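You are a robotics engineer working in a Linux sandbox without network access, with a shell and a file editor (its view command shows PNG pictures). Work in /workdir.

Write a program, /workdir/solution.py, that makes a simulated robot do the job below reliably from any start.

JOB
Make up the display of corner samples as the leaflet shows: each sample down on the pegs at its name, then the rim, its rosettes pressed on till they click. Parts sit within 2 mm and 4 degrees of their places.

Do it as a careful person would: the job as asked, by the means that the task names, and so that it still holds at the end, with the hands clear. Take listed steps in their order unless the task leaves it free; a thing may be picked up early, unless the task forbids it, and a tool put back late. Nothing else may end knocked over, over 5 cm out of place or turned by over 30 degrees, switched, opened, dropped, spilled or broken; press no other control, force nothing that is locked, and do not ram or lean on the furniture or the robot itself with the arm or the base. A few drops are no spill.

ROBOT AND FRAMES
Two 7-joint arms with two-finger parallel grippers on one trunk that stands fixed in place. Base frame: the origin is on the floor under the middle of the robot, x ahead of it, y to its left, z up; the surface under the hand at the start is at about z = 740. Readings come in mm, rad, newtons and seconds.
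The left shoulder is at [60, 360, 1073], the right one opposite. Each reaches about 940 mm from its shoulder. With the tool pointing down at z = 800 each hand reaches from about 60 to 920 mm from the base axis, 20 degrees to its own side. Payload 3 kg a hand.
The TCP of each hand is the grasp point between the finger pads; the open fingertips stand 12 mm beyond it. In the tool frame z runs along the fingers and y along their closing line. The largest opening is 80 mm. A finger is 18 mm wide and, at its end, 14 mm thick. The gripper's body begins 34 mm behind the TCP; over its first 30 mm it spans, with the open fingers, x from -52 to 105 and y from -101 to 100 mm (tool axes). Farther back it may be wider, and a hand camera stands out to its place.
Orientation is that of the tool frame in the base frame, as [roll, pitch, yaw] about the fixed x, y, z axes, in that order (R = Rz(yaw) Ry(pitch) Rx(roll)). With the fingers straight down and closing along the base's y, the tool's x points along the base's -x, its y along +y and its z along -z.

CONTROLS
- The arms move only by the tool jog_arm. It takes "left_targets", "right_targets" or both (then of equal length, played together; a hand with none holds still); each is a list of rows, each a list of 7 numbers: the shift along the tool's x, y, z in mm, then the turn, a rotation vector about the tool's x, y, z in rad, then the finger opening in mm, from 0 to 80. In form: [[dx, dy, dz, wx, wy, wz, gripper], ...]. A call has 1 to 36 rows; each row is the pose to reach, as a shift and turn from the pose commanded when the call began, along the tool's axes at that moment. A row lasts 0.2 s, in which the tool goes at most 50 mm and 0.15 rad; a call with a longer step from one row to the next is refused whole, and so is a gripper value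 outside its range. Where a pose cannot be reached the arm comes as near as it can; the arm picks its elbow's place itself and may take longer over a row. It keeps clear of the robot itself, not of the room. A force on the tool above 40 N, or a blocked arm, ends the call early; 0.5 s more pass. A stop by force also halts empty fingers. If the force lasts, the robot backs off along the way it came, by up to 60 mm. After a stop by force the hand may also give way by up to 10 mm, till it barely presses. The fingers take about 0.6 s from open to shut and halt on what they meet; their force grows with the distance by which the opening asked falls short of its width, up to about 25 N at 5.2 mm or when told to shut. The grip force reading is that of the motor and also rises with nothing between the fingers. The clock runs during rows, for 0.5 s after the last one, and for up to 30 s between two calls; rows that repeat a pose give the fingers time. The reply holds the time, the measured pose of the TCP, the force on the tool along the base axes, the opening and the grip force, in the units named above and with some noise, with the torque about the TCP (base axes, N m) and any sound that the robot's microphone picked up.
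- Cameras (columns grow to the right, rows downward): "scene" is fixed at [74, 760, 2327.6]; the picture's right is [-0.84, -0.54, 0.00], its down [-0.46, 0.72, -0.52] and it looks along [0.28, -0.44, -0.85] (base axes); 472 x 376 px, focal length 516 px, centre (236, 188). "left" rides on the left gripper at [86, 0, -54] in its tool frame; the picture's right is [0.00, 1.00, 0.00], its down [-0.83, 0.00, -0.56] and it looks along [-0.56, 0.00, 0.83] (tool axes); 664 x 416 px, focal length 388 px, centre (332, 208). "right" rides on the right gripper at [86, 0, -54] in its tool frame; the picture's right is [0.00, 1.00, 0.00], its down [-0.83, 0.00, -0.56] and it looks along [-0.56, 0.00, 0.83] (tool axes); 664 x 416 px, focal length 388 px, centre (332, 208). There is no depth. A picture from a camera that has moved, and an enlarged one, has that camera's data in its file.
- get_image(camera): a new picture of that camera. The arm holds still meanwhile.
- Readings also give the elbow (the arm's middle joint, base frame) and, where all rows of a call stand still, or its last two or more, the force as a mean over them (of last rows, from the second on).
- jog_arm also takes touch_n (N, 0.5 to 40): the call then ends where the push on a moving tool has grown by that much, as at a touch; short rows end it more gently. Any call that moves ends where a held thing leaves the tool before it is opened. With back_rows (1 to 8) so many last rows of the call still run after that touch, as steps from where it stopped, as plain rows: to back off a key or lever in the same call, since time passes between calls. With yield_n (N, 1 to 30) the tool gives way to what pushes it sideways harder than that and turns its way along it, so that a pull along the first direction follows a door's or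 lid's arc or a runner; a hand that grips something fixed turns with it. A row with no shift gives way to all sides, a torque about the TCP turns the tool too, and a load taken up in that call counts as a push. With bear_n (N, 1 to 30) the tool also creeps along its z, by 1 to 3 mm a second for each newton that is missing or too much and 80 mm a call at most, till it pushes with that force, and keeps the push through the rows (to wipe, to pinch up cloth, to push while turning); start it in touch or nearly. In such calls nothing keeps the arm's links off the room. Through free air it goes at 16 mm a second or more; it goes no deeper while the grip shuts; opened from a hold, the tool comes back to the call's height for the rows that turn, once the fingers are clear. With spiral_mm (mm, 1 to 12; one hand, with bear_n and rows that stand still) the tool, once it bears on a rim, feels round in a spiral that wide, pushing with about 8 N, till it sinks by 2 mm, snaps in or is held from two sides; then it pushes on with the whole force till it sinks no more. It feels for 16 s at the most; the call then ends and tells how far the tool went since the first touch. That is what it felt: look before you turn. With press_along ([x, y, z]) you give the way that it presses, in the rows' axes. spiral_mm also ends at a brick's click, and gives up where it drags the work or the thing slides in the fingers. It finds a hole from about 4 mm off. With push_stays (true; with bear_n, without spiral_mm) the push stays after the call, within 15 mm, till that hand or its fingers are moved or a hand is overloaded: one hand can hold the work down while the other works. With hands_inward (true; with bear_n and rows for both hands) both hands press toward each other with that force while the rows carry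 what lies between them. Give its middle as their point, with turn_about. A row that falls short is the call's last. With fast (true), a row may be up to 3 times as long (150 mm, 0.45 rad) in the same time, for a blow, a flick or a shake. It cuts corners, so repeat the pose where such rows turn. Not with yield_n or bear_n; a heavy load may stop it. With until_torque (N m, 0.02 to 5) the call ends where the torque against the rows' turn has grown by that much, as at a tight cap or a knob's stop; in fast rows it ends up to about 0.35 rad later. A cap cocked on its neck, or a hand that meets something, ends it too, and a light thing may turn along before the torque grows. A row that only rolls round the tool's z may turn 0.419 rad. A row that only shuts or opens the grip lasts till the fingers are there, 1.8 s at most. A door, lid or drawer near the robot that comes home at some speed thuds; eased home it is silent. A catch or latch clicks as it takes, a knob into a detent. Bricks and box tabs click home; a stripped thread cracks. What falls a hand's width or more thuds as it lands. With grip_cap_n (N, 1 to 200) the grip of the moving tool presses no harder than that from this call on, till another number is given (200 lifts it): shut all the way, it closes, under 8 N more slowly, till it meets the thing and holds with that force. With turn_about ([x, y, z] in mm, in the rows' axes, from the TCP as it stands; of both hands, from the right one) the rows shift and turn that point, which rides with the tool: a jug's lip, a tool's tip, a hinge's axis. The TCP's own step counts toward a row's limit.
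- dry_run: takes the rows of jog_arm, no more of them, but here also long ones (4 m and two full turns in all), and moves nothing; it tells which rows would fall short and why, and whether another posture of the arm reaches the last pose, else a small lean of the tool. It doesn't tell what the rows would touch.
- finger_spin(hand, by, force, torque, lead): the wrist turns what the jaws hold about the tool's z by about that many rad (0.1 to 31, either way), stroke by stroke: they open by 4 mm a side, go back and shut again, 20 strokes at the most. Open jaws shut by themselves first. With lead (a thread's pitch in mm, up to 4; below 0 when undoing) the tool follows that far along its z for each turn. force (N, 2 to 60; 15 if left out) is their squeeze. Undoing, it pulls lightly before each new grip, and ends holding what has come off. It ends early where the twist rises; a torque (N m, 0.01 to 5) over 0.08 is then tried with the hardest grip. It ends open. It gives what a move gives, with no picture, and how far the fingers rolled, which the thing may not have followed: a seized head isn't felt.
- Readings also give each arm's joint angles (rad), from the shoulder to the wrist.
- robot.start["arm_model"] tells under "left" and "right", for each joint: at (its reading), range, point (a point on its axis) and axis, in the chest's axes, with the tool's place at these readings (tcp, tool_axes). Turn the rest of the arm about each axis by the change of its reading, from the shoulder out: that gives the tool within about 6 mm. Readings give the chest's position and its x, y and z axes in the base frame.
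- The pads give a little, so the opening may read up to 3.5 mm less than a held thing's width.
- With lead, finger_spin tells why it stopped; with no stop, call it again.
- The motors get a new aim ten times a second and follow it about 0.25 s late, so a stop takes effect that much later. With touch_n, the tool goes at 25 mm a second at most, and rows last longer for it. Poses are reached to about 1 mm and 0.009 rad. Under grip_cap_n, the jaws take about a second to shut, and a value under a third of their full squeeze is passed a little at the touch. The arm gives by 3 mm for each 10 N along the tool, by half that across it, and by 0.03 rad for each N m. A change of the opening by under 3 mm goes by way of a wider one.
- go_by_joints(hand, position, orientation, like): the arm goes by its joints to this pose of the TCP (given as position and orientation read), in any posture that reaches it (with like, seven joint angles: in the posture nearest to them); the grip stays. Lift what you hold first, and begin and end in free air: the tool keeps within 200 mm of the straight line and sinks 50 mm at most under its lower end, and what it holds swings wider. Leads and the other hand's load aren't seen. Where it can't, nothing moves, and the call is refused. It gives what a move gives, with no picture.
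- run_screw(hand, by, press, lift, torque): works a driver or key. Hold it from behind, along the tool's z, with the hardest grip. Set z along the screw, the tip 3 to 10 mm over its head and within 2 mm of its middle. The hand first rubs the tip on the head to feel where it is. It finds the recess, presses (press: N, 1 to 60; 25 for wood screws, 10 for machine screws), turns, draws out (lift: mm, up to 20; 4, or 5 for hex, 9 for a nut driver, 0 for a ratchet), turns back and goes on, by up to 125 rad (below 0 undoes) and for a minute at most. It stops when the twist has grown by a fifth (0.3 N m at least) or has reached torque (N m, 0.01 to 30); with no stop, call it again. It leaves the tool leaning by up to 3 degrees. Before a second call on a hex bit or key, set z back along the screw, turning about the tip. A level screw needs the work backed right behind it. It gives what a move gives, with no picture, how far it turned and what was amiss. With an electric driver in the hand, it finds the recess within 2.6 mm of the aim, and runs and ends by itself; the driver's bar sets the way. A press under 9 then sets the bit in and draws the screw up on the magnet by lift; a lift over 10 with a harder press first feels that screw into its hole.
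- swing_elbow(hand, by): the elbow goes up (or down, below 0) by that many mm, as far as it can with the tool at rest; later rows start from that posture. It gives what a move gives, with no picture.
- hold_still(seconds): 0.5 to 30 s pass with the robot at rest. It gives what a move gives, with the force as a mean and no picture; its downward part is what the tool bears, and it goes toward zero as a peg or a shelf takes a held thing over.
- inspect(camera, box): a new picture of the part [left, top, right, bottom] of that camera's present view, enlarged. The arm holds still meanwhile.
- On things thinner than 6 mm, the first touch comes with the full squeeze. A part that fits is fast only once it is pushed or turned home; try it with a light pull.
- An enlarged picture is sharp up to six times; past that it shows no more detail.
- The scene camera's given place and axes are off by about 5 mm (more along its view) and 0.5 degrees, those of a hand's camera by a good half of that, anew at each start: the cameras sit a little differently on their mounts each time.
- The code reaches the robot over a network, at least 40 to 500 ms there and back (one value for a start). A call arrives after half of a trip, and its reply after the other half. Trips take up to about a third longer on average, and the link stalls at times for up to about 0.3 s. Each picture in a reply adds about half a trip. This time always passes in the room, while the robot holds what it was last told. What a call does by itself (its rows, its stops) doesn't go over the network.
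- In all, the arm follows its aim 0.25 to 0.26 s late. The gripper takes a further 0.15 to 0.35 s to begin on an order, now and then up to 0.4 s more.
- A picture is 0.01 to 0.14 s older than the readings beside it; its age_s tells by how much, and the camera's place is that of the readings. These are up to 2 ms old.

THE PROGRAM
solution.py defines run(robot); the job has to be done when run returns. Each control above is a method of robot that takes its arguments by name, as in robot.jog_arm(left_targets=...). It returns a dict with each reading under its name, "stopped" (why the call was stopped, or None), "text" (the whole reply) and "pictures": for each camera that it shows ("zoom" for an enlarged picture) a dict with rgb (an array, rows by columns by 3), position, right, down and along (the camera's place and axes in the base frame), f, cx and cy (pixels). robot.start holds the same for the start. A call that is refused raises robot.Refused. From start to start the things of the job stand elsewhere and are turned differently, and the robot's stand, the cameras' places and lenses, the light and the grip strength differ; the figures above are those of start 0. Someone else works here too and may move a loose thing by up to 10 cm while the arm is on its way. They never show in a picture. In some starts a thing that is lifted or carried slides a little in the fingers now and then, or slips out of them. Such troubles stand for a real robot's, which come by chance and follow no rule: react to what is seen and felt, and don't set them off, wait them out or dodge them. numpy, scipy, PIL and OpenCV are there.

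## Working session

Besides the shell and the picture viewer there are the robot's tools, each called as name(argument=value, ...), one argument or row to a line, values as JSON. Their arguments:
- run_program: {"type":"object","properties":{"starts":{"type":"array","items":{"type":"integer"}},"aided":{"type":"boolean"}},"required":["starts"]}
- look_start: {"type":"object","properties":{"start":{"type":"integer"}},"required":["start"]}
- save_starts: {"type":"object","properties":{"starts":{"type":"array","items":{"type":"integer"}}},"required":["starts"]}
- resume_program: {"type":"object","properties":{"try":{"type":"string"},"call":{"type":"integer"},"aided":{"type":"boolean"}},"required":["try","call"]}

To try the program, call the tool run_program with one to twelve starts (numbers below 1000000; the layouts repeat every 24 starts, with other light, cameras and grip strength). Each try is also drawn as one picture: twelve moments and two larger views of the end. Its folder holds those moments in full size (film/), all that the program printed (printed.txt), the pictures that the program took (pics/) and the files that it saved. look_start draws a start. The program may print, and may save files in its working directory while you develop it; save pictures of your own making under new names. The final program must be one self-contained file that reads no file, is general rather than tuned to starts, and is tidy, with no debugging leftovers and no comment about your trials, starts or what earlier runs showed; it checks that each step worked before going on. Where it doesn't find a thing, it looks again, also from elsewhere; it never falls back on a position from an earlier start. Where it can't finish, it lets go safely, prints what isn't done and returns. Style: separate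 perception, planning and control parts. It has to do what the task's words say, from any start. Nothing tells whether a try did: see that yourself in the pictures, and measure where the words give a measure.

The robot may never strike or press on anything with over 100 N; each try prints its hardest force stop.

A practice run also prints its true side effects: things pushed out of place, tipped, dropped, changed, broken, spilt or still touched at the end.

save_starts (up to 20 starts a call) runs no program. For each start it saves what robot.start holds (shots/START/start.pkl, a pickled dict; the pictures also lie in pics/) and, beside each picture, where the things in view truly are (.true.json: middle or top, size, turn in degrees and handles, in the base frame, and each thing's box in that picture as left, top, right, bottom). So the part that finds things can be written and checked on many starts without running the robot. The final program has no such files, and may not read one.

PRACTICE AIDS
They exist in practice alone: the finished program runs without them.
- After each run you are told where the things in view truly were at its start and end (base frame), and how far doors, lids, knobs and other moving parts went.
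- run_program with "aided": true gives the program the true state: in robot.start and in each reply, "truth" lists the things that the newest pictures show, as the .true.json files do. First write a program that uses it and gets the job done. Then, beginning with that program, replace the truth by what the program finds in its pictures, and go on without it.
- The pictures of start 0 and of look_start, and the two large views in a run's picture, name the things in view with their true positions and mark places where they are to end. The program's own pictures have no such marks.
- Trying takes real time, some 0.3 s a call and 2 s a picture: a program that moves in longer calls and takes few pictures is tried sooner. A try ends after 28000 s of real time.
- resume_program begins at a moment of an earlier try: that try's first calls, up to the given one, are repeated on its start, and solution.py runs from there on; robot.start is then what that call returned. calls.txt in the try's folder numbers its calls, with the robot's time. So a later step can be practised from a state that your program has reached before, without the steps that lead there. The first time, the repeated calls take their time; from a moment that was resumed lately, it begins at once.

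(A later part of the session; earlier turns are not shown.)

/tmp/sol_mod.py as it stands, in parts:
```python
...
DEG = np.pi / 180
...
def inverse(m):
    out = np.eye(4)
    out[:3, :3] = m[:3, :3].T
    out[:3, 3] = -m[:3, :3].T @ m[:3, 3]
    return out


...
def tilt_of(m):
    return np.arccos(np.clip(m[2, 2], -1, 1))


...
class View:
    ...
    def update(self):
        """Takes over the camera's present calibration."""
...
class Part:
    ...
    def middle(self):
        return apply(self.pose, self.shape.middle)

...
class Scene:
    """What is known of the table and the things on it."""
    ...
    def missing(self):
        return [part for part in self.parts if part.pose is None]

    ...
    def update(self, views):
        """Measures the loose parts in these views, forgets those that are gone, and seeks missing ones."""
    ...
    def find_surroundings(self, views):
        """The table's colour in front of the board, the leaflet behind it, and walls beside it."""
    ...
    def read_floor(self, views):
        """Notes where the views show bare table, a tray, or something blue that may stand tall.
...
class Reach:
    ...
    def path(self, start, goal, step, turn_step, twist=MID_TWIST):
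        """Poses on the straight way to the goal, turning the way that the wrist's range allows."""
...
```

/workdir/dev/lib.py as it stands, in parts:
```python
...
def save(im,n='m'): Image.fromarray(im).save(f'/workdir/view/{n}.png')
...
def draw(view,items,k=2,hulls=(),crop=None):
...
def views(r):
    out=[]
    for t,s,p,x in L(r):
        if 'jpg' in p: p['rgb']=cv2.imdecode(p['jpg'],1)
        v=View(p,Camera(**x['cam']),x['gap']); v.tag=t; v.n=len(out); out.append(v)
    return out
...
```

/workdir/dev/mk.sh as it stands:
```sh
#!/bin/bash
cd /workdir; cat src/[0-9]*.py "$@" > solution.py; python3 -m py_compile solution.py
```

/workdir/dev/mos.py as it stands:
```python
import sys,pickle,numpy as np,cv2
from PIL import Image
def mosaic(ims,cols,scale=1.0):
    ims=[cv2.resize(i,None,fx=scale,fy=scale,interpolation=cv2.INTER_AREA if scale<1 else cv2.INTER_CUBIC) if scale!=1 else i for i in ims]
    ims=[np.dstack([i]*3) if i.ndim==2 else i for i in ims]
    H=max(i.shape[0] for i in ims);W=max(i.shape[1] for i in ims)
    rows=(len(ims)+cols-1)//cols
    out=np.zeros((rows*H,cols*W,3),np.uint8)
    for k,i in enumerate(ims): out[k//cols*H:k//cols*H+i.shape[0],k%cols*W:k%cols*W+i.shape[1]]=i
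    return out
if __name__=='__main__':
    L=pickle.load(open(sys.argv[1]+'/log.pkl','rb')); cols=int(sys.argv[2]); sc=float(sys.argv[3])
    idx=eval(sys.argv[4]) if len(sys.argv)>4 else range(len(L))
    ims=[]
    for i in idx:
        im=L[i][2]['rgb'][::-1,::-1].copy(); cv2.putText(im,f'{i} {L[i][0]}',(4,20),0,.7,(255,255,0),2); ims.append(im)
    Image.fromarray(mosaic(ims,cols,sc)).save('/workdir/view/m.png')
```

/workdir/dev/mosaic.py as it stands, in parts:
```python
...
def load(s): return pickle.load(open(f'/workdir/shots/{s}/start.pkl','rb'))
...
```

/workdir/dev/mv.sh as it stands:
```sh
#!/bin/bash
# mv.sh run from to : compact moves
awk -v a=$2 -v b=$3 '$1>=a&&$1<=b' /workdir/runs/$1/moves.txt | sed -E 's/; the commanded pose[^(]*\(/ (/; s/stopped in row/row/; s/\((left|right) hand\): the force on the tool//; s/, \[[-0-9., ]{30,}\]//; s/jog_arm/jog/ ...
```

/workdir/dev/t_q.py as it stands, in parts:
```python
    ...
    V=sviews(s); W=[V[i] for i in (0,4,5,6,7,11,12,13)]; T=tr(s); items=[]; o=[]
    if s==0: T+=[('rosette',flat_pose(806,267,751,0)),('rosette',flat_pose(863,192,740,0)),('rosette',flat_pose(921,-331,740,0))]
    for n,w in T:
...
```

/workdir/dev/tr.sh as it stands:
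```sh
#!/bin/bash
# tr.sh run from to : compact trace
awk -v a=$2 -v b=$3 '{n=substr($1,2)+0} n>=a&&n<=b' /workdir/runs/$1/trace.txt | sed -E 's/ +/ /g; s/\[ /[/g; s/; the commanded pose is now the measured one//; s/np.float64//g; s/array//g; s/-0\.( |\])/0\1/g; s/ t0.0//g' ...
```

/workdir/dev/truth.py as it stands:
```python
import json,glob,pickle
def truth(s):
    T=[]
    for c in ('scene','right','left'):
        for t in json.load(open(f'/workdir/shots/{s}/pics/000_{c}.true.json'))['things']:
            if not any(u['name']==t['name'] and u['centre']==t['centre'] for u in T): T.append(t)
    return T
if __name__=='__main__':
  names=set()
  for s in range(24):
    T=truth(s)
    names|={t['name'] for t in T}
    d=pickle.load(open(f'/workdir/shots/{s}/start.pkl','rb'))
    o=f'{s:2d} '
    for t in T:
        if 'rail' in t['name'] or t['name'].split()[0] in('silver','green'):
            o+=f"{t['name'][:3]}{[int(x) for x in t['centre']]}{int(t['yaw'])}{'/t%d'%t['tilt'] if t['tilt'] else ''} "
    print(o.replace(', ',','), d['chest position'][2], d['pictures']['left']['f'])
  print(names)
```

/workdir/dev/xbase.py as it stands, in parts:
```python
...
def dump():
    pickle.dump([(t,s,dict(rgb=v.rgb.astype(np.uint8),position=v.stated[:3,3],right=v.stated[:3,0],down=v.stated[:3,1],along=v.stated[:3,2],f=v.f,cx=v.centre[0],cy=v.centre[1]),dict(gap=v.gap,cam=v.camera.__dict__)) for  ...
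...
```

View /workdir/view/m.png

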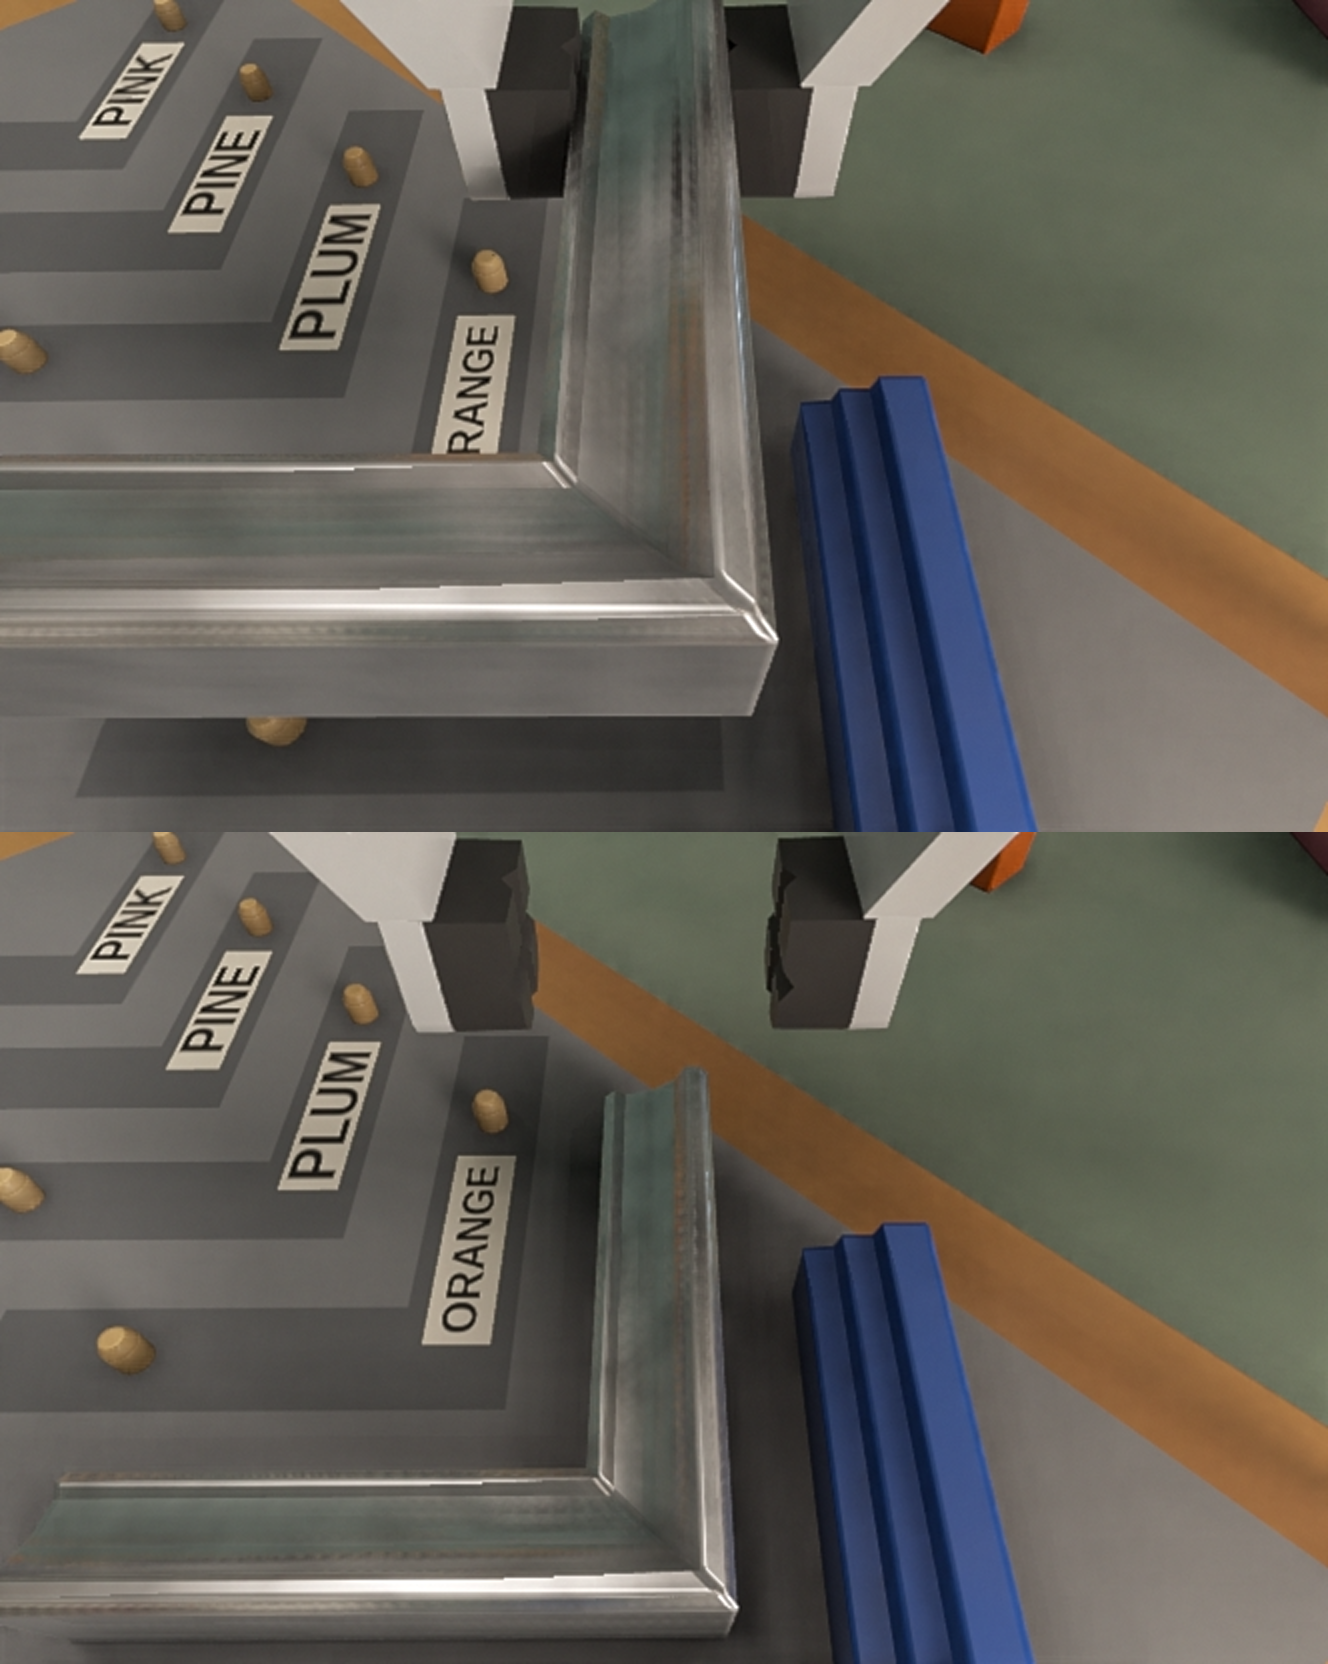

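```bash
cd /workdir; for r in 022_start9 022_start10 022_start11 022_start12; do echo == $r; head -1 runs/$r/trace.txt | cut -c1-50; grep "limit at 40" runs/$r/moves.txt | cut -d' ' -f1 | tr '\n' ' '; echo; for n in $(grep lowered runs/$r/trace.txt | sed -E 's/\[([0-9]+)\].*/\1/' | head -15); do dev/mv.sh $r $n $((n+1)) | sed -E 's/^([0-9]+) [0-9.]+ jog[^(]*\(.(left|right). /\1 /; s/.*after the stop\) \(.(left|right). /STOP /' | tr '\n' ' '; echo; done; done
```

```text
== 022_start9
[56] board [654.7 -65.7 753.6] y-0.0 t0.0 leaf [19
304 
86 [763.2 27.2 769.4] [3.5 -1.5 1.0] 17.6)  87 [763.2 27.1 769.3] [0.8 -0.3 -0.6] 31.8)  
142 [677.9 -19.0 774.5] [0.0 -0.2 1.0] 17.4)  143 [676.3 -18.3 794.4] [0.9 0.0 -0.4] 17.4)  
148 [676.9 -19.1 768.6] [-1.2 0.3 2.4] 17.4)  149 [676.6 -19.3 767.5] [1.1 -0.7 0.2] 30.7)  
194 [764.1 -63.5 769.1] [1.6 -3.2 1.1] 17.4)  195 [763.6 -63.2 767.7] [0.0 -0.8 0.8] 31.4)  
222 [677.7 -109.3 769.2] [-0.3 -1.1 0.4] 17.6)  223 [677.9 -109.1 767.9] [0.5 0.3 -0.5] 33.0)  
237 [763.4 -154.4 767.5] [1.3 -0.6 0.6] 17.4)  238 [763.4 -154.4 767.5] [-0.3 0.1 0.5] 31.3)  
259 [762.8 -200.0 769.2] [3.1 1.1 1.2] 17.4)  260 [761.7 -199.8 768.1] [0.0 0.6 -0.2] 31.3)  
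277 [632.3 27.8 771.5] [0.4 -0.3 -0.6] 17.5)  278 [632.0 28.5 791.9] [-0.1 0.3 0.0] 17.5)  
286 [632.9 26.9 766.7] [-0.5 0.4 -0.1] 17.5)  287 [632.9 26.9 766.7] [0.3 0.0 -0.7] 32.5)  
303 [545.0 -19.4 766.7] [1.6 3.1 3.0] 17.6)  STOP [543.9 -20.7 766.3] [-0.3 -0.6 0.8] 32.8)  
321 [633.3 -64.8 769.4] [0.5 -0.6 0.4] 17.3)  322 [633.3 -64.8 769.4] [-0.6 0.1 -0.1] 31.5)  
337 [632.3 -109.6 768.1] [0.9 0.4 1.7] 17.2)  338 [631.9 -109.5 766.5] [0.0 0.0 0.2] 31.3)  
354 [631.8 -154.5 766.6] [1.6 0.2 0.3] 17.5)  355 [631.7 -154.5 766.6] [0.4 -0.1 -1.0] 32.1)  
370 [632.8 -199.6 766.7] [-0.5 -0.8 -1.0] 17.4)  371 [632.8 -199.6 766.7] [1.1 -0.8 0.6] 31.4)  
391 [656.4 104.6 772.2] [0.4 0.6 -1.0] 21.5)  392 [656.4 103.8 771.9] [-1.0 -0.1 0.8] 36.4)  
== 022_start10
[56] board [ 655.2 -116.1  754.6] y-0.0 t0.0 leaf 

81 [764.2 -24.0 770.3] [-0.4 -0.9 1.5] 17.2)  82 [764.1 -23.8 769.2] [-1.2 0.6 1.1] 31.2)  
135 [677.4 -68.8 771.2] [0.0 0.5 2.0] 17.2)  136 [677.3 -69.1 770.0] [0.9 0.3 -0.8] 31.4)  
178 [763.1 -113.8 769.2] [0.4 -0.1 1.1] 17.2)  179 [763.0 -114.0 768.3] [-0.2 -0.3 -0.8] 31.4)  
207 [764.1 -159.7 772.3] [0.6 -0.8 3.1] 17.1)  208 [764.0 -159.8 770.4] [-0.5 -0.2 -0.3] 31.4)  
224 [763.8 -205.1 768.5] [1.0 0.0 1.0] 17.0)  225 [763.8 -205.0 768.5] [-0.5 0.2 0.6] 31.2)  
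239 [763.4 -250.3 767.5] [0.4 0.1 2.9] 17.4)  240 [763.4 -250.3 766.5] [0.7 -1.1 0.2] 31.2)  
256 [634.0 -23.9 767.7] [-0.3 0.1 -0.5] 17.7)  257 [634.0 -23.8 767.8] [0.5 0.2 1.0] 32.6)  
273 [632.6 -68.6 767.9] [-0.5 1.9 3.8] 17.4)  274 [632.6 -68.5 766.2] [0.0 0.6 1.7] 31.2)  
287 [546.2 -114.5 769.0] [-0.7 -0.7 -0.6] 17.6)  288 [546.2 -114.5 769.1] [-0.1 0.4 0.0] 32.2)  
301 [632.6 -159.7 769.7] [-0.5 -0.2 2.7] 17.2)  302 [632.7 -159.6 768.5] [-0.7 0.1 0.0] 31.4)  
317 [633.0 -204.9 767.9] [-0.3 -0.4 0.6] 17.5)  318 [633.1 -204.9 767.9] [-0.2 -0.2 -0.1] 32.5)  
332 [632.9 -250.8 768.3] [0.3 1.0 1.6] 17.3)  333 [633.7 -251.6 767.3] [-0.5 -0.2 0.2] 31.4)  
351 [655.9 55.2 786.3] [-0.3 -0.4 -0.1] 21.3)  352 [655.9 55.1 786.2] [0.1 0.4 0.7] 35.4)  
392 [588.5 -287.2 769.2] [0.1 3.1 1.5] 21.2)  393 [589.0 -288.0 768.8] [0.4 0.0 0.3] 35.3)  
414 [514.8 -94.8 782.4] [0.1 -0.6 0.4] 21.4)  415 [514.7 -94.8 802.6] [-0.8 0.9 -0.3] 21.4)  
== 022_start11
[56] board [654.8 -65.9 754.2] y0.0 t0.0 leaf [202

80 [763.3 27.5 770.8] [0.3 0.2 -0.1] 17.3)  81 [763.3 27.5 770.7] [0.0 0.0 -0.5] 31.2)  
135 [677.8 -18.5 769.1] [-1.0 -0.5 2.7] 17.4)  136 [677.5 -18.4 767.9] [0.8 0.2 1.3] 31.6)  
182 [763.2 -63.9 769.1] [1.0 0.6 1.6] 17.3)  183 [763.2 -63.9 769.0] [-0.7 0.3 -1.0] 31.3)  
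213 [677.5 -109.4 770.4] [0.0 -0.1 0.0] 17.4)  214 [677.5 -109.4 770.4] [0.5 -0.3 -0.4] 31.3)  
230 [763.8 -155.2 768.9] [-1.7 0.0 2.8] 17.0)  231 [763.9 -155.0 766.7] [0.6 0.1 -0.1] 31.1)  
246 [763.0 -200.2 768.9] [-0.2 0.2 1.8] 17.2)  247 [762.8 -200.3 767.8] [-0.5 1.0 -0.8] 31.4)  
264 [633.1 26.8 768.0] [0.2 -1.0 2.0] 17.6)  265 [632.3 26.7 766.8] [0.1 0.0 -0.4] 32.2)  
281 [633.7 -19.1 768.4] [-0.1 0.4 0.2] 17.3)  282 [633.7 -19.1 768.3] [-1.0 0.4 -0.6] 31.2)  
298 [632.9 -64.1 768.9] [-0.3 2.0 2.6] 17.4)  299 [632.7 -64.8 767.7] [0.1 -0.3 -0.3] 31.3)  
314 [632.8 -109.0 772.7] [1.3 -3.2 -0.6] 17.2)  315 [633.0 -108.5 792.7] [-0.2 1.0 1.1] 17.2)  
321 [632.8 -110.0 768.3] [-1.9 0.7 2.5] 17.2)  322 [632.8 -110.1 767.3] [0.0 0.0 0.0] 31.2)  
336 [632.0 -155.0 768.5] [-0.7 3.0 1.1] 17.3)  337 [632.3 -155.8 767.5] [0.4 -0.6 -0.1] 31.4)  
350 [633.7 -201.3 772.6] [-0.8 1.1 -0.3] 17.7)  351 [634.0 -200.7 791.8] [0.3 0.7 -0.6] 17.7)  
355 [633.6 -200.8 770.6] [-0.3 0.3 -0.2] 17.7)  356 [633.5 -200.9 790.6] [0.1 0.5 -1.3] 17.7)  
360 [632.9 -201.4 772.9] [0.8 -0.8 -0.5] 17.7)  361 [633.1 -201.6 793.9] [-0.1 0.1 -1.6] 17.7)  
== 022_start12
[56] board [ 655.2 -116.   754.6] y-0.0 t0.0 leaf 

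81 [764.6 -23.0 770.1] [-1.2 -1.2 1.3] 17.0)  82 [764.3 -22.9 769.7] [0.7 0.0 -0.2] 31.3)  
138 [677.7 -67.8 769.3] [0.2 -0.8 0.7] 17.5)  139 [677.7 -67.9 768.4] [-0.1 0.6 -0.7] 32.6)  
182 [763.8 -113.6 769.3] [0.1 -0.7 3.2] 17.2)  183 [763.6 -113.7 768.2] [0.6 -0.4 0.3] 31.3)  
211 [763.7 -158.7 770.2] [0.2 -0.5 3.5] 17.4)  212 [763.6 -158.6 768.9] [-0.3 -0.4 -0.8] 31.4)  
227 [763.3 -204.9 768.5] [-0.1 0.1 0.9] 17.1)  228 [763.1 -204.8 767.6] [0.6 1.1 0.7] 31.1)  
241 [763.5 -249.8 768.2] [-1.6 -0.5 2.9] 17.3)  242 [763.5 -249.6 767.4] [-0.1 -1.0 -0.6] 30.8)  
257 [633.4 -23.7 767.6] [0.5 0.5 0.2] 17.4)  258 [633.5 -23.8 767.6] [-0.4 -0.3 0.0] 31.2)  
274 [632.5 -68.8 769.0] [-0.1 0.8 -0.3] 17.0)  275 [632.5 -68.8 769.0] [-0.4 -1.4 -0.5] 31.1)  
288 [547.1 -114.0 773.5] [-1.1 0.3 -0.6] 17.4)  289 [546.9 -114.2 793.3] [0.2 0.1 -0.1] 17.4)  
294 [546.6 -113.8 768.9] [0.3 -0.7 2.9] 17.4)  295 [546.6 -114.0 767.0] [-0.5 0.9 -0.3] 31.3)  
309 [633.7 -160.8 768.9] [0.4 0.0 0.0] 17.4)  310 [633.7 -160.8 768.9] [-0.4 0.4 0.9] 31.3)  
324 [633.4 -205.3 768.0] [-0.3 -0.5 -0.4] 17.3)  325 [633.4 -205.3 768.0] [-0.4 -0.3 -0.1] 31.5)  
341 [633.1 -250.6 768.1] [-0.3 1.1 0.6] 17.4)  342 [633.1 -250.6 768.1] [0.0 0.4 -0.5] 31.3)  
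381 [655.9 54.9 768.2] [0.4 1.0 -0.3] 21.0)  382 [657.0 55.0 767.2] [-0.2 -0.5 0.1] 35.2)  
422 [589.9 -286.6 784.2] [-1.6 -0.3 -0.2] 21.1)  423 [590.0 -286.6 784.5] [-0.9 -0.9 -0.1] 35.2)  
```

```bash
cd /workdir; cat dev/only_survey.py dev/pl.sh dev/t_plan.py dev/t_scene.py; dev/mk.sh dev/dbg.py dev/only_survey.py; ls /tmp/sc*.pkl
```

```text
def work(self):
    self.survey(); self.find_missing(); snap(self)
Job.work=work
export OMP_NUM_THREADS=1; cd /workdir/dev; (python3 t_plan.py 0 2 4 5 6 7 > /tmp/a.txt 2>&1 & sleep 2; python3 t_plan.py 16 18 19 20 21 22 > /tmp/b.txt 2>&1; wait); cat /tmp/a.txt /tmp/b.txt | sed -E 's/(gold|silv|gree|oran|blue|blac|pink|waln|red|pine|whit|plum)[LR][P0], //g; s/(shor|rose)[LR][P0-3] c[0-2]( o-?[0-9]+| l10)?(, |$)//g'
from lib import *
ST=pickle.load(open('/workdir/shots/0/start.pkl','rb')); R={s:Reach(s,ST) for s in SIDES}
for s in map(int,sys.argv[1:]):
    sc=pickle.load(open(f'/tmp/sc{s}.pkl','rb')); pl=Planner(sc,R); o=[]; t0=time.time(); tr=0
    for part in sc.parts:
        if part.pose is None: continue
        for n in range(8):
            m=pl.next_move(part)
            if m is None: o.append(f'{part.name}:NONE'); break
            p=m.pick; T=m.target@p.hold.tool; t1=time.time()
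            r=pl.route(p.side,raised(p.tool,47),raised(T,58 if m.place is None else 42),22,Load(m.part,p.hold,inverse(p.hold.tool))); tr+=time.time()-t1
            lean=np.linalg.norm(tool_lean(p.tool))/DEG
            x=f'{m.part.name[:4]}{p.side[0].upper()}{"P" if m.place is None else m.place} c{p.cost:.0f}'+(f' l{lean:.0f}' if lean>1 else '')+(f' o{p.hold.spot[0,3]:.0f}' if m.part.name in RAIL_LENGTH else '')+(f' z{m.target[2,3]-sc.board[2,3]:.0f}t{tilt_of(m.target)/DEG:.0f}s{R[p.side].spare(T):.0f}' if m.part.name=='long' and m.place is not None else '')+(' NOROUTE' if r is None else ' '+''.join('S' if w else 'j' for _,w in r[1:-1]) if len(r)>3 or not r[1][1] else '')
            if m.part.name not in SLOTS or p.cost>2.5 or r is None: o.append(x)
            else: o.append(x.split()[0])
            m.part.pose=m.target if m.place is None else flat_pose(*m.target[:2,3],sc.board[2,3]+14*(m.part.name=='rosette'),yaw_of(m.target)); m.part.place=m.place
            if part.place is not None: break
    print(s,round(time.time()-t0),round(tr),', '.join(o),flush=True)
from t_hint import *
def report(sc,s):
    T=[tpose(t) for t in truth(s)]; o=[]
    for p in sc.parts:
        if p.pose is None: o.append(f'{p.name}:MISSING'); continue
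        c=[u for n,u in T if n==p.name]
        if p.name=='rosette': o.append('ros%s%s'%(np.rint(p.pose[:3,3]).astype(int),'t%d'%(tilt_of(p.pose)/DEG) if tilt_of(p.pose)>.01 else '')); continue
        if not c: continue
        d=min((p.middle-apply(u,p.shape.middle) for u in c),key=np.linalg.norm)
        if np.linalg.norm(d)>1.5 or tilt_of(p.pose)>.01: o.append(f'{p.name}{d} t{tilt_of(p.pose)/DEG:.0f}')
    return " ".join(o)+" worst %.1f"%max(p.cost for p in sc.known())
def hmap(sc):
    h=np.clip((sc.heights()-sc.table)*5,0,255).astype(np.uint8); im=cv2.applyColorMap(h,cv2.COLORMAP_TURBO)[...,::-1].copy(); im[~np.isfinite(sc.floor)]//=2
    return im[::-1,::-1]
if __name__=='__main__':
  for s in map(int,sys.argv[1:]):
    V=sviews(s); W=[V[i] for i in (0,4,5,6,7,11,12,13)]; t0=time.time()
    sc=Scene(C[s][1]); sc.find_surroundings(W); t1=time.time(); sc.search(W); t2=time.time(); sc.read_floor(W)
    print(s,round(t1-t0),round(t2-t1),round(time.time()-t2),'leaf',(inverse(sc.board)@sc.leaflet)[:2,3],round(yaw_of(sc.leaflet)/DEG,1),'wall',[(round(r,3),round((w[1,3]-sc.board[1,3])),round(yaw_of(w)/DEG,1)) for r,w in sc.walls],report(sc,s),flush=True)
    pickle.dump(sc,open(f'/tmp/sc{s}.pkl','wb'))
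/tmp/sc0.pkl
/tmp/sc16.pkl
/tmp/sc18.pkl
/tmp/sc19.pkl
/tmp/sc2.pkl
/tmp/sc20.pkl
/tmp/sc21.pkl
/tmp/sc22.pkl
/tmp/sc4.pkl
/tmp/sc5.pkl
/tmp/sc6.pkl
/tmp/sc7.pkl
```

run_program(
  starts=[13,14,15,17,23],
)

```text
start 13: the program ran to its end; ended at 86 s after 56 calls; force stops 0; side effects: none; picture: runs/023_start13/film.png
truly, at the start (base frame, mm): gold corner sample middle [573.0, 264.0, 761.0], turned 135.0 degrees; black corner sample middle [679.0, -296.0, 760.0], turned 135.0 degrees; red corner sample middle [709.0, 264.0, 761.0], turned 135.0 degrees; white corner sample middle [770.0, -296.0, 761.0], turned 135.0 degrees; green corner sample middle [543.0, -296.0, 760.0], turned 135.0 degrees; brown corner sample middle [664.0, 264.0, 761.0], turned 135.0 degrees; blue corner sample middle [634.0, -296.0, 761.0], turned 135.0 degrees; silver corner sample middle [527.0, 264.0, 761.0], turned 135.0 degrees; orange corner sample middle [588.0, -296.0, 760.0], turned 135.0 degrees; purple corner sample middle [755.0, 264.0, 761.0], turned 135.0 degrees; beige corner sample middle [725.0, -296.0, 760.0], turned 135.0 degrees; pink corner sample middle [618.0, 264.0, 761.0], turned 135.0 degrees; short rim rail middle [665.0, 359.0, 758.0], turned 0.0 degrees; long rim rail middle [680.0, -391.0, 758.0], turned 0.0 degrees; short rim rail middle [683.0, 478.0, 747.0], turned 12.0 degrees; long rim rail middle [682.0, -533.0, 747.0], turned -6.0 degrees
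truly, at the end (base frame, mm): gold corner sample middle [573.0, 264.0, 761.0], turned 135.0 degrees; black corner sample middle [679.0, -296.0, 760.0], turned 135.0 degrees; red corner sample middle [709.0, 264.0, 761.0], turned 135.0 degrees; white corner sample middle [770.0, -296.0, 761.0], turned 135.0 degrees; green corner sample middle [543.0, -296.0, 760.0], turned 135.0 degrees; brown corner sample middle [664.0, 264.0, 761.0], turned 135.0 degrees; blue corner sample middle [634.0, -296.0, 761.0], turned 135.0 degrees; silver corner sample middle [527.0, 264.0, 761.0], turned 135.0 degrees; orange corner sample middle [588.0, -296.0, 760.0], turned 135.0 degrees; purple corner sample middle [755.0, 264.0, 761.0], turned 135.0 degrees; beige corner sample middle [725.0, -296.0, 760.0], turned 135.0 degrees; pink corner sample middle [618.0, 264.0, 761.0], turned 135.0 degrees; short rim rail middle [665.0, 359.0, 758.0], turned 0.0 degrees; long rim rail middle [680.0, -391.0, 758.0], turned 0.0 degrees; short rim rail middle [683.0, 478.0, 747.0], turned 12.0 degrees; long rim rail middle [682.0, -533.0, 747.0], turned -6.0 degrees
Not done: the gold sample, the black sample, the red sample, the white sample, the green sample, the walnut sample, the blue sample, the silver sample, the orange sample, the plum sample, the pine sample, the pink sample, a short rail, a short rail, a long rail, a long rail, a rosette, a rosette, a rosette, a rosette.

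start 14: the program ran to its end; ended at 77 s after 56 calls; force stops 0; side effects: none; picture: runs/023_start14/film.png
truly, at the start (base frame, mm): gold corner sample middle [577.0, 211.0, 761.0], turned 141.0 degrees; black corner sample middle [681.0, -358.0, 760.0], turned 138.0 degrees; red corner sample middle [713.0, 226.0, 761.0], turned 141.0 degrees; white corner sample middle [772.0, -352.0, 761.0], turned 138.0 degrees; green corner sample middle [545.0, -366.0, 760.0], turned 138.0 degrees; brown corner sample middle [667.0, 221.0, 761.0], turned 141.0 degrees; blue corner sample middle [635.0, -360.0, 761.0], turned 138.0 degrees; silver corner sample middle [532.0, 206.0, 761.0], turned 141.0 degrees; orange corner sample middle [590.0, -363.0, 760.0], turned 138.0 degrees; purple corner sample middle [758.0, 231.0, 761.0], turned 141.0 degrees; beige corner sample middle [726.0, -355.0, 760.0], turned 138.0 degrees; pink corner sample middle [622.0, 216.0, 761.0], turned 141.0 degrees; short rim rail middle [658.0, 315.0, 758.0], turned 6.0 degrees; long rim rail middle [688.0, -453.0, 758.0], turned 3.0 degrees; short rim rail middle [678.0, 438.0, 753.0], turned 159.0 degrees; long rim rail middle [690.0, -501.0, 758.0], turned 3.0 degrees
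truly, at the end (base frame, mm): gold corner sample middle [577.0, 211.0, 761.0], turned 141.0 degrees; black corner sample middle [681.0, -358.0, 760.0], turned 138.0 degrees; red corner sample middle [713.0, 226.0, 761.0], turned 141.0 degrees; white corner sample middle [772.0, -352.0, 761.0], turned 138.0 degrees; green corner sample middle [545.0, -366.0, 760.0], turned 138.0 degrees; brown corner sample middle [667.0, 221.0, 761.0], turned 141.0 degrees; blue corner sample middle [635.0, -360.0, 761.0], turned 138.0 degrees; silver corner sample middle [532.0, 206.0, 761.0], turned 141.0 degrees; orange corner sample middle [590.0, -363.0, 760.0], turned 138.0 degrees; purple corner sample middle [758.0, 231.0, 761.0], turned 141.0 degrees; beige corner sample middle [726.0, -355.0, 760.0], turned 138.0 degrees; pink corner sample middle [622.0, 216.0, 761.0], turned 141.0 degrees; short rim rail middle [658.0, 315.0, 758.0], turned 6.0 degrees; long rim rail middle [688.0, -453.0, 758.0], turned 3.0 degrees; short rim rail middle [678.0, 438.0, 753.0], turned 159.0 degrees; long rim rail middle [690.0, -501.0, 758.0], turned 3.0 degrees
Not done: the gold sample, the black sample, the red sample, the white sample, the green sample, the walnut sample, the blue sample, the silver sample, the orange sample, the plum sample, the pine sample, the pink sample, a short rail, a short rail, a long rail, a long rail, a rosette, a rosette, a rosette, a rosette.

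start 15: the program ran to its end; ended at 89 s after 56 calls; force stops 0; side effects: none; picture: runs/023_start15/film.png
truly, at the start (base frame, mm): gold corner sample middle [570.0, 222.0, 761.0], turned 134.0 degrees; black corner sample middle [679.0, -346.0, 760.0], turned 135.0 degrees; red corner sample middle [707.0, 219.0, 761.0], turned 134.0 degrees; white corner sample middle [770.0, -346.0, 761.0], turned 135.0 degrees; green corner sample middle [542.0, -346.0, 760.0], turned 135.0 degrees; brown corner sample middle [661.0, 220.0, 761.0], turned 134.0 degrees; blue corner sample middle [633.0, -346.0, 761.0], turned 135.0 degrees; silver corner sample middle [525.0, 223.0, 761.0], turned 134.0 degrees; orange corner sample middle [588.0, -346.0, 760.0], turned 135.0 degrees; purple corner sample middle [752.0, 218.0, 761.0], turned 134.0 degrees; beige corner sample middle [724.0, -346.0, 760.0], turned 135.0 degrees; pink corner sample middle [616.0, 221.0, 761.0], turned 134.0 degrees; short rim rail middle [664.0, 315.0, 758.0], turned -1.0 degrees; long rim rail middle [680.0, -441.0, 758.0], turned 0.0 degrees; short rim rail middle [700.0, 428.0, 754.0], turned -32.0 degrees; long rim rail middle [680.0, -489.0, 758.0], turned 0.0 degrees
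truly, at the end (base frame, mm): gold corner sample middle [570.0, 222.0, 761.0], turned 134.0 degrees; black corner sample middle [679.0, -346.0, 760.0], turned 135.0 degrees; red corner sample middle [707.0, 219.0, 761.0], turned 134.0 degrees; white corner sample middle [770.0, -346.0, 761.0], turned 135.0 degrees; green corner sample middle [542.0, -346.0, 760.0], turned 135.0 degrees; brown corner sample middle [661.0, 220.0, 761.0], turned 134.0 degrees; blue corner sample middle [633.0, -346.0, 761.0], turned 135.0 degrees; silver corner sample middle [525.0, 223.0, 761.0], turned 134.0 degrees; orange corner sample middle [588.0, -346.0, 760.0], turned 135.0 degrees; purple corner sample middle [752.0, 218.0, 761.0], turned 134.0 degrees; beige corner sample middle [724.0, -346.0, 760.0], turned 135.0 degrees; pink corner sample middle [616.0, 221.0, 761.0], turned 134.0 degrees; short rim rail middle [664.0, 315.0, 758.0], turned -1.0 degrees; long rim rail middle [680.0, -441.0, 758.0], turned 0.0 degrees; short rim rail middle [700.0, 428.0, 754.0], turned -32.0 degrees; long rim rail middle [680.0, -489.0, 758.0], turned 0.0 degrees
Not done: the gold sample, the black sample, the red sample, the white sample, the green sample, the walnut sample, the blue sample, the silver sample, the orange sample, the plum sample, the pine sample, the pink sample, a short rail, a short rail, a long rail, a long rail, a rosette, a rosette, a rosette, a rosette.

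start 17: the program ran to its end; ended at 71 s after 56 calls; force stops 0; side effects: none; picture: runs/023_start17/film.png
truly, at the start (base frame, mm): gold corner sample middle [577.0, 320.0, 761.0], turned 133.0 degrees; black corner sample middle [679.0, -246.0, 760.0], turned 135.0 degrees; red corner sample middle [713.0, 314.0, 761.0], turned 133.0 degrees; white corner sample middle [770.0, -246.0, 761.0], turned 135.0 degrees; green corner sample middle [542.0, -246.0, 760.0], turned 135.0 degrees; brown corner sample middle [668.0, 316.0, 761.0], turned 133.0 degrees; blue corner sample middle [633.0, -246.0, 761.0], turned 135.0 degrees; silver corner sample middle [532.0, 321.0, 761.0], turned 133.0 degrees; orange corner sample middle [588.0, -246.0, 760.0], turned 135.0 degrees; purple corner sample middle [759.0, 312.0, 761.0], turned 133.0 degrees; beige corner sample middle [724.0, -246.0, 760.0], turned 135.0 degrees; pink corner sample middle [622.0, 318.0, 761.0], turned 133.0 degrees; short rim rail middle [673.0, 411.0, 758.0], turned -2.0 degrees; long rim rail middle [680.0, -341.0, 758.0], turned 0.0 degrees; short rim rail middle [639.0, 502.0, 755.0], turned -163.0 degrees; long rim rail middle [621.0, -464.0, 747.0], turned 160.0 degrees
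truly, at the end (base frame, mm): gold corner sample middle [577.0, 320.0, 761.0], turned 133.0 degrees; black corner sample middle [679.0, -246.0, 760.0], turned 135.0 degrees; red corner sample middle [713.0, 314.0, 761.0], turned 133.0 degrees; white corner sample middle [770.0, -246.0, 761.0], turned 135.0 degrees; green corner sample middle [542.0, -246.0, 760.0], turned 135.0 degrees; brown corner sample middle [668.0, 316.0, 761.0], turned 133.0 degrees; blue corner sample middle [633.0, -246.0, 761.0], turned 135.0 degrees; silver corner sample middle [532.0, 321.0, 761.0], turned 133.0 degrees; orange corner sample middle [588.0, -246.0, 760.0], turned 135.0 degrees; purple corner sample middle [759.0, 312.0, 761.0], turned 133.0 degrees; beige corner sample middle [724.0, -246.0, 760.0], turned 135.0 degrees; pink corner sample middle [622.0, 318.0, 761.0], turned 133.0 degrees; short rim rail middle [673.0, 411.0, 758.0], turned -2.0 degrees; long rim rail middle [680.0, -341.0, 758.0], turned 0.0 degrees; short rim rail middle [639.0, 502.0, 755.0], turned -163.0 degrees; long rim rail middle [621.0, -464.0, 747.0], turned 160.0 degrees
Not done: the gold sample, the black sample, the red sample, the white sample, the green sample, the walnut sample, the blue sample, the silver sample, the orange sample, the plum sample, the pine sample, the pink sample, a short rail, a short rail, a long rail, a long rail, a rosette, a rosette, a rosette, a rosette.

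start 23: the program ran to its end; ended at 72 s after 56 calls; force stops 0; side effects: none; picture: runs/023_start23/film.png
truly, at the start (base frame, mm): gold corner sample middle [573.0, 323.0, 761.0], turned 132.0 degrees; black corner sample middle [679.0, -246.0, 760.0], turned 135.0 degrees; red corner sample middle [709.0, 314.0, 761.0], turned 132.0 degrees; white corner sample middle [770.0, -246.0, 761.0], turned 135.0 degrees; green corner sample middle [542.0, -246.0, 760.0], turned 135.0 degrees; brown corner sample middle [664.0, 317.0, 761.0], turned 132.0 degrees; blue corner sample middle [633.0, -246.0, 761.0], turned 135.0 degrees; silver corner sample middle [527.0, 325.0, 761.0], turned 132.0 degrees; orange corner sample middle [588.0, -246.0, 760.0], turned 135.0 degrees; purple corner sample middle [754.0, 312.0, 761.0], turned 132.0 degrees; beige corner sample middle [724.0, -246.0, 760.0], turned 135.0 degrees; pink corner sample middle [618.0, 320.0, 761.0], turned 132.0 degrees; short rim rail middle [670.0, 412.0, 758.0], turned -3.0 degrees; long rim rail middle [614.0, -457.0, 747.0], turned -175.0 degrees; short rim rail middle [635.0, 550.0, 747.0], turned 20.0 degrees; long rim rail middle [695.0, -389.0, 758.0], turned 4.0 degrees
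truly, at the end (base frame, mm): gold corner sample middle [573.0, 323.0, 761.0], turned 132.0 degrees; black corner sample middle [679.0, -246.0, 760.0], turned 135.0 degrees; red corner sample middle [709.0, 314.0, 761.0], turned 132.0 degrees; white corner sample middle [770.0, -246.0, 761.0], turned 135.0 degrees; green corner sample middle [542.0, -246.0, 760.0], turned 135.0 degrees; brown corner sample middle [664.0, 317.0, 761.0], turned 132.0 degrees; blue corner sample middle [633.0, -246.0, 761.0], turned 135.0 degrees; silver corner sample middle [527.0, 325.0, 761.0], turned 132.0 degrees; orange corner sample middle [588.0, -246.0, 760.0], turned 135.0 degrees; purple corner sample middle [754.0, 312.0, 761.0], turned 132.0 degrees; beige corner sample middle [724.0, -246.0, 760.0], turned 135.0 degrees; pink corner sample middle [618.0, 320.0, 761.0], turned 132.0 degrees; short rim rail middle [670.0, 412.0, 758.0], turned -3.0 degrees; long rim rail middle [614.0, -457.0, 747.0], turned -175.0 degrees; short rim rail middle [635.0, 550.0, 747.0], turned 20.0 degrees; long rim rail middle [695.0, -389.0, 758.0], turned 4.0 degrees
Not done: the gold sample, the black sample, the red sample, the white sample, the green sample, the walnut sample, the blue sample, the silver sample, the orange sample, the plum sample, the pine sample, the pink sample, a short rail, a short rail, a long rail, a long rail, a rosette, a rosette, a rosette, a rosette.
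```

```bash
cd /workdir; for r in 019_start1 019_start3 019_start8 022_start9 022_start10 022_start11 022_start12 023_start13 023_start14 023_start15 023_start17 023_start23; do echo -n "$r "; dev/tr.sh $r 56 56 600 | head -1 | sed -E "s/\[56\] board //; s/\('rosette', //g; s/\)//g; s/\(//g"; [ -z "$(dev/tr.sh $r 56 56)" ] && head -1 runs/$r/trace.txt | sed -E "s/ +/ /g; s/array//g; s/\('rosette', //g; s/\)//g; s/\(//g"; done; cat > /tmp/a.py <<'E'
import sys; sys.path.insert(0,'/workdir/dev')
from lib import *
for s in (0,2,4,5,6,7,16,18,19,20,21,22):
    sc=pickle.load(open(f'/tmp/sc{s}.pkl','rb'))
    print(s,sc.board[:2,3].round(),(inverse(sc.board)@sc.leaflet)[:2,3].round(),[(p.middle.round().astype(int).tolist(),round(tilt_of(p.pose)/DEG)) if p.pose is not None else None for p in sc.parts if p.name=='rosette'])
E
python3 /tmp/a.py
```

```text
019_start1 [45] board [655.1 -65.8 754.5] y0.0 t0.0 leaf [202.1 0.6 -14.5] y0.0 t0.0 walls [-600] missing ['rosette'] [[ 880.4, -313. , 746. ], 0, [ 921.7, -391.3, 746. ], 0, [851. , 168.9, 746. ], 0]
019_start3 [45] board [654.7 -66.1 754.4] y0.0 t0.0 leaf [202.3 0.3 -14.5] y0.0 t0.0 walls [-600] missing [] [[ 890.6, -365. , 745.9], 0, [815.2, 260.9, 756.9], 0, [ 889. , -308.4, 745.9], 0, [909.3, 192.3, 745.9], 0]
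019_start8 [45] board [655.2 -65.4 754. ] y0.0 t0.0 leaf [184.4 19.2 -14.5] y-1.1 t0.0 walls [-599] missing [] [[ 905.1, -303.9, 745.5], 0, [815.5, 298.1, 756.5], 0, [808.2, 204.5, 756.5], 0, [ 904.3, -438.8, 745.5], 0]
022_start9 [654.7 -65.7 753.6] y-0.0 leaf [193.5 4.8 -14.5] y-0.7 walls [-601] missing [] [[810.7, 265.2, 756.1], 0, [859.7, -304.4, 756.1], 0, [876.6, -391.3, 745.1], 0, [853.7, 180.7, 745.1], 0]
022_start10 [655.2 -116.1 754.6] y-0.0 leaf [212.9 19.2 -14.5] y0.4 walls [-600] missing [] ['long', [591.5, -585.4, 754.4], 8, [814.1, 200.7, 757.1], 0, [807. , 107. , 757.1], 0, [910.1, -416.6, 746.1], 0, [921.1, -374.3, 746.1], 0]
022_start11 [654.8 -65.9 754.2] y0.0 leaf [202.2 0.2 -14.5] y0.0 walls [-601] missing [] [[928.1, -323.8, 745.7], 0, [886.3, -387.1, 745.7], 0, [813.8, 248.6, 756.7], 0, [915. , 173.6, 745.7], 0]
022_start12 [655.2 -116. 754.6] y-0.0 leaf [202.3 0.1 -14.5] y0.0 walls [-600] missing [] ['short', [669.9, 368.2, 755.9], 7, [862.2, -371.5, 757.1], 0, [900.3, -461.9, 746.1], 0, [815.8, 230.2, 746.1], 0, [874.5, 119.7, 746.1], 0]
023_start13 [655.1 -15.6 754.6] y-0.0 leaf [203.2 56.5 -14.5] y0.4 walls [-601] missing [] [[815.3, 217.2, 757.1], 0, [815.5, 311.3, 757.1], 0, [894.6, -378.1, 746.1], 0, [857.3, -275.3, 757.1], 0]
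023_start14 [655.2 -66. 754.7] y0.1 leaf [209.1 18.2 -14.5] y-0.1 walls [-600] missing [] ['short', [678.1, 437.6, 753.4], 5, [812.9, 283.6, 757.2], 0, [830. , -301.9, 757.2], 0, [910.3, -427.2, 746.2], 0, [822.9, 190.2, 757.2], 0]
023_start15 [654.9 -65.6 753.4] y-0.1 leaf [202.5 9.7 -14.5] y0.1 walls [-599] missing [] ['short', [700.2, 428.4, 753.8], 4, [813.7, 263.3, 755.9], 0, [890.5, 186.8, 744.9], 0, [879.8, -314.4, 744.9], 0, [880.2, -375.2, 744.9], 0]
023_start17 [654.9 34.1 754.4] y0.0 leaf [202.4 0.4 -14.5] y0.0 walls [-599] missing [] ['short', [638.2, 501.9, 754.9], 7, [821. , 356.4, 756.9], 0, [849.6, 284.4, 745.9], 0, [907.2, -295.3, 745.9], 0, [878.8, -209.2, 745.9], 0]
023_start23 [654.9 34.4 753.9] y0.1 leaf [203.6 51.1 -14.5] y-1.5 walls [-600] missing [] [[859. , -227.1, 756.4], 0, [817.6, 355.2, 756.4], 0, [830.3, -292.2, 756.4], 0, [811.6, 261.6, 756.4], 0]
0 [655. -66.] [201.  16.] [([862, 192, 746], 0), ([806, 267, 757], 0), ([866, -371, 757], 0), ([921, -330, 746], 0)]
2 [655.  35.] [202.   0.] [([810, 373, 757], 0), ([841, -204, 757], 0), ([886, 273, 746], 0), ([892, -277, 746], 0)]
4 [655. -16.] [202.  17.] [([815, -277, 757], 0), ([815, 311, 757], 0), ([815, 218, 757], 0), ([818, -353, 757], 0)]
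5 [ 655. -116.] [199.   7.] [([819, 128, 756], 0), ([820, 222, 756], 0), ([903, -497, 745], 0), ([815, -370, 756], 0)]
6 [655. -66.] [203.  29.] [([815, 261, 757], 0), ([814, 167, 757], 0), ([915, -408, 746], 0), ([875, -349, 746], 0)]
7 [ 655. -166.] [209.  27.] [([820, 182, 757], 0), ([824, 87, 757], 0), ([883, -490, 746], 0), ([918, -412, 746], 0)]
16 [ 655. -116.] [202.   1.] [([815, 212, 757], 0), ([898, 128, 746], 0), ([889, -476, 746], 0), ([905, -364, 746], 0)]
18 [ 655. -116.] [203.   0.] [([814, 239, 756], 0), ([823, 146, 756], 0), ([895, -445, 745], 0), ([916, -363, 745], 0)]
19 [655.  34.] [202.   0.] [([842, -309, 757], 0), ([814, 361, 757], 0), ([834, -152, 746], 0), ([862, 277, 746], 0)]
20 [655. -16.] [202.   0.] [([903, 228, 745], 0), ([884, -282, 745], 0), ([887, -356, 745], 0), ([815, 311, 756], 0)]
21 [705. -16.] [202.   0.] [([901, 244, 746], 0), ([934, -393, 746], 0), ([859, 316, 757], 0), ([880, -248, 757], 0)]
22 [655.  34.] [214.  13.] [([810, 379, 757], 0), ([889, -223, 746], 0), ([892, 293, 746], 0), None]
```

```bash
cd /workdir/dev; cat > scene_of.py <<'E'
from lib import *
RUN={1:'019_start1',3:'019_start3',8:'019_start8',9:'022_start9',10:'022_start10',11:'022_start11',12:'022_start12',13:'023_start13',14:'023_start14',15:'023_start15',17:'023_start17',23:'023_start23'}
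def states(r): return pickle.load(open(f'/workdir/runs/{r}/states.pkl','rb'))
def scene_of(r):
    V=views(r); st=states(r); b=st[min(st)]['board']; W=[V[i] for i in (1,5,6,7,8,12,13,14)]
    sc=Scene(b); sc.find_surroundings(W); sc.update(W); return sc
def scene_at(r,n,base=None):
    st=states(r); k=max(k for k in st if k<=n); s=st[k]
    sc=base or scene_of(r); sc.board=s['board']
    for p,(_,w,pl) in zip(sc.parts,s['parts']): p.pose,p.place=w,pl
    sc.floor=cv2.imdecode(s['floor'],-1).astype(np.float32); sc.floor[sc.floor>=2000]=np.inf; sc.read_floor([]); return sc
if __name__=='__main__':
  for s in map(int,sys.argv[1:]):
    sc=scene_of(RUN[s]); pickle.dump(sc,open(f'/tmp/sc{s}.pkl','wb')); print(s,[p.name for p in sc.missing()],flush=True)
E
export OMP_NUM_THREADS=1; python3 scene_of.py 1 3 8 9 10 11 & sleep 2; python3 scene_of.py 12 13 14 15 17 23; wait; mkdir -p scenes; cp /tmp/sc[0-9]*.pkl scenes/; ls scenes | wc -l; du -sh scenes
```

```text
1 ['rosette']
12 []
3 []
13 []
8 []
14 []
9 []
15 []
10 []
17 []
11 []
23 []
24
431M	scenes
```

```bash
cd /workdir/dev; cat > /tmp/a.py <<'E'
import sys; sys.path.insert(0,'/workdir/dev')
from lib import *
V=views('022_start11')
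for v in V[-22:]: print(v.n,v.tag,v.tool[:3,3].round(),end='; ')
V0=views('023_start15'); V1=views('019_start1')
save(mosaic([draw(V0[7],[],1),draw(V1[14],[],1),draw(V1[7],[],1),draw(V0[14],[],1)],2))
E
python3 /tmp/a.py
```

```text
104 530 [ 770. -208.  879.]; 105 532 [742.  76. 868.]; 106 534 [ 899. -323.  904.]; 107 539 [ 928. -323.  799.]; 108 551 [ 798. -235.  827.]; 109 552 [ 798. -235.  827.]; 110 559 [ 797. -236.  821.]; 111 563 [ 865. -412.  855.]; 112 567 [ 886. -387.  799.]; 113 573 [ 514. -237.  827.]; 114 574 [ 514. -237.  827.]; 115 580 [ 512. -237.  827.]; 116 581 [ 512. -237.  827.]; 117 589 [ 514. -238.  822.]; 118 592 [788. 253. 869.]; 119 595 [814. 249. 808.]; 120 601 [795. 106. 826.]; 121 602 [795. 106. 826.]; 122 609 [795. 105. 827.]; 123 610 [795. 105. 827.]; 124 613 [436. 104. 811.]; 125 614 [436. 104. 811.]; 
```

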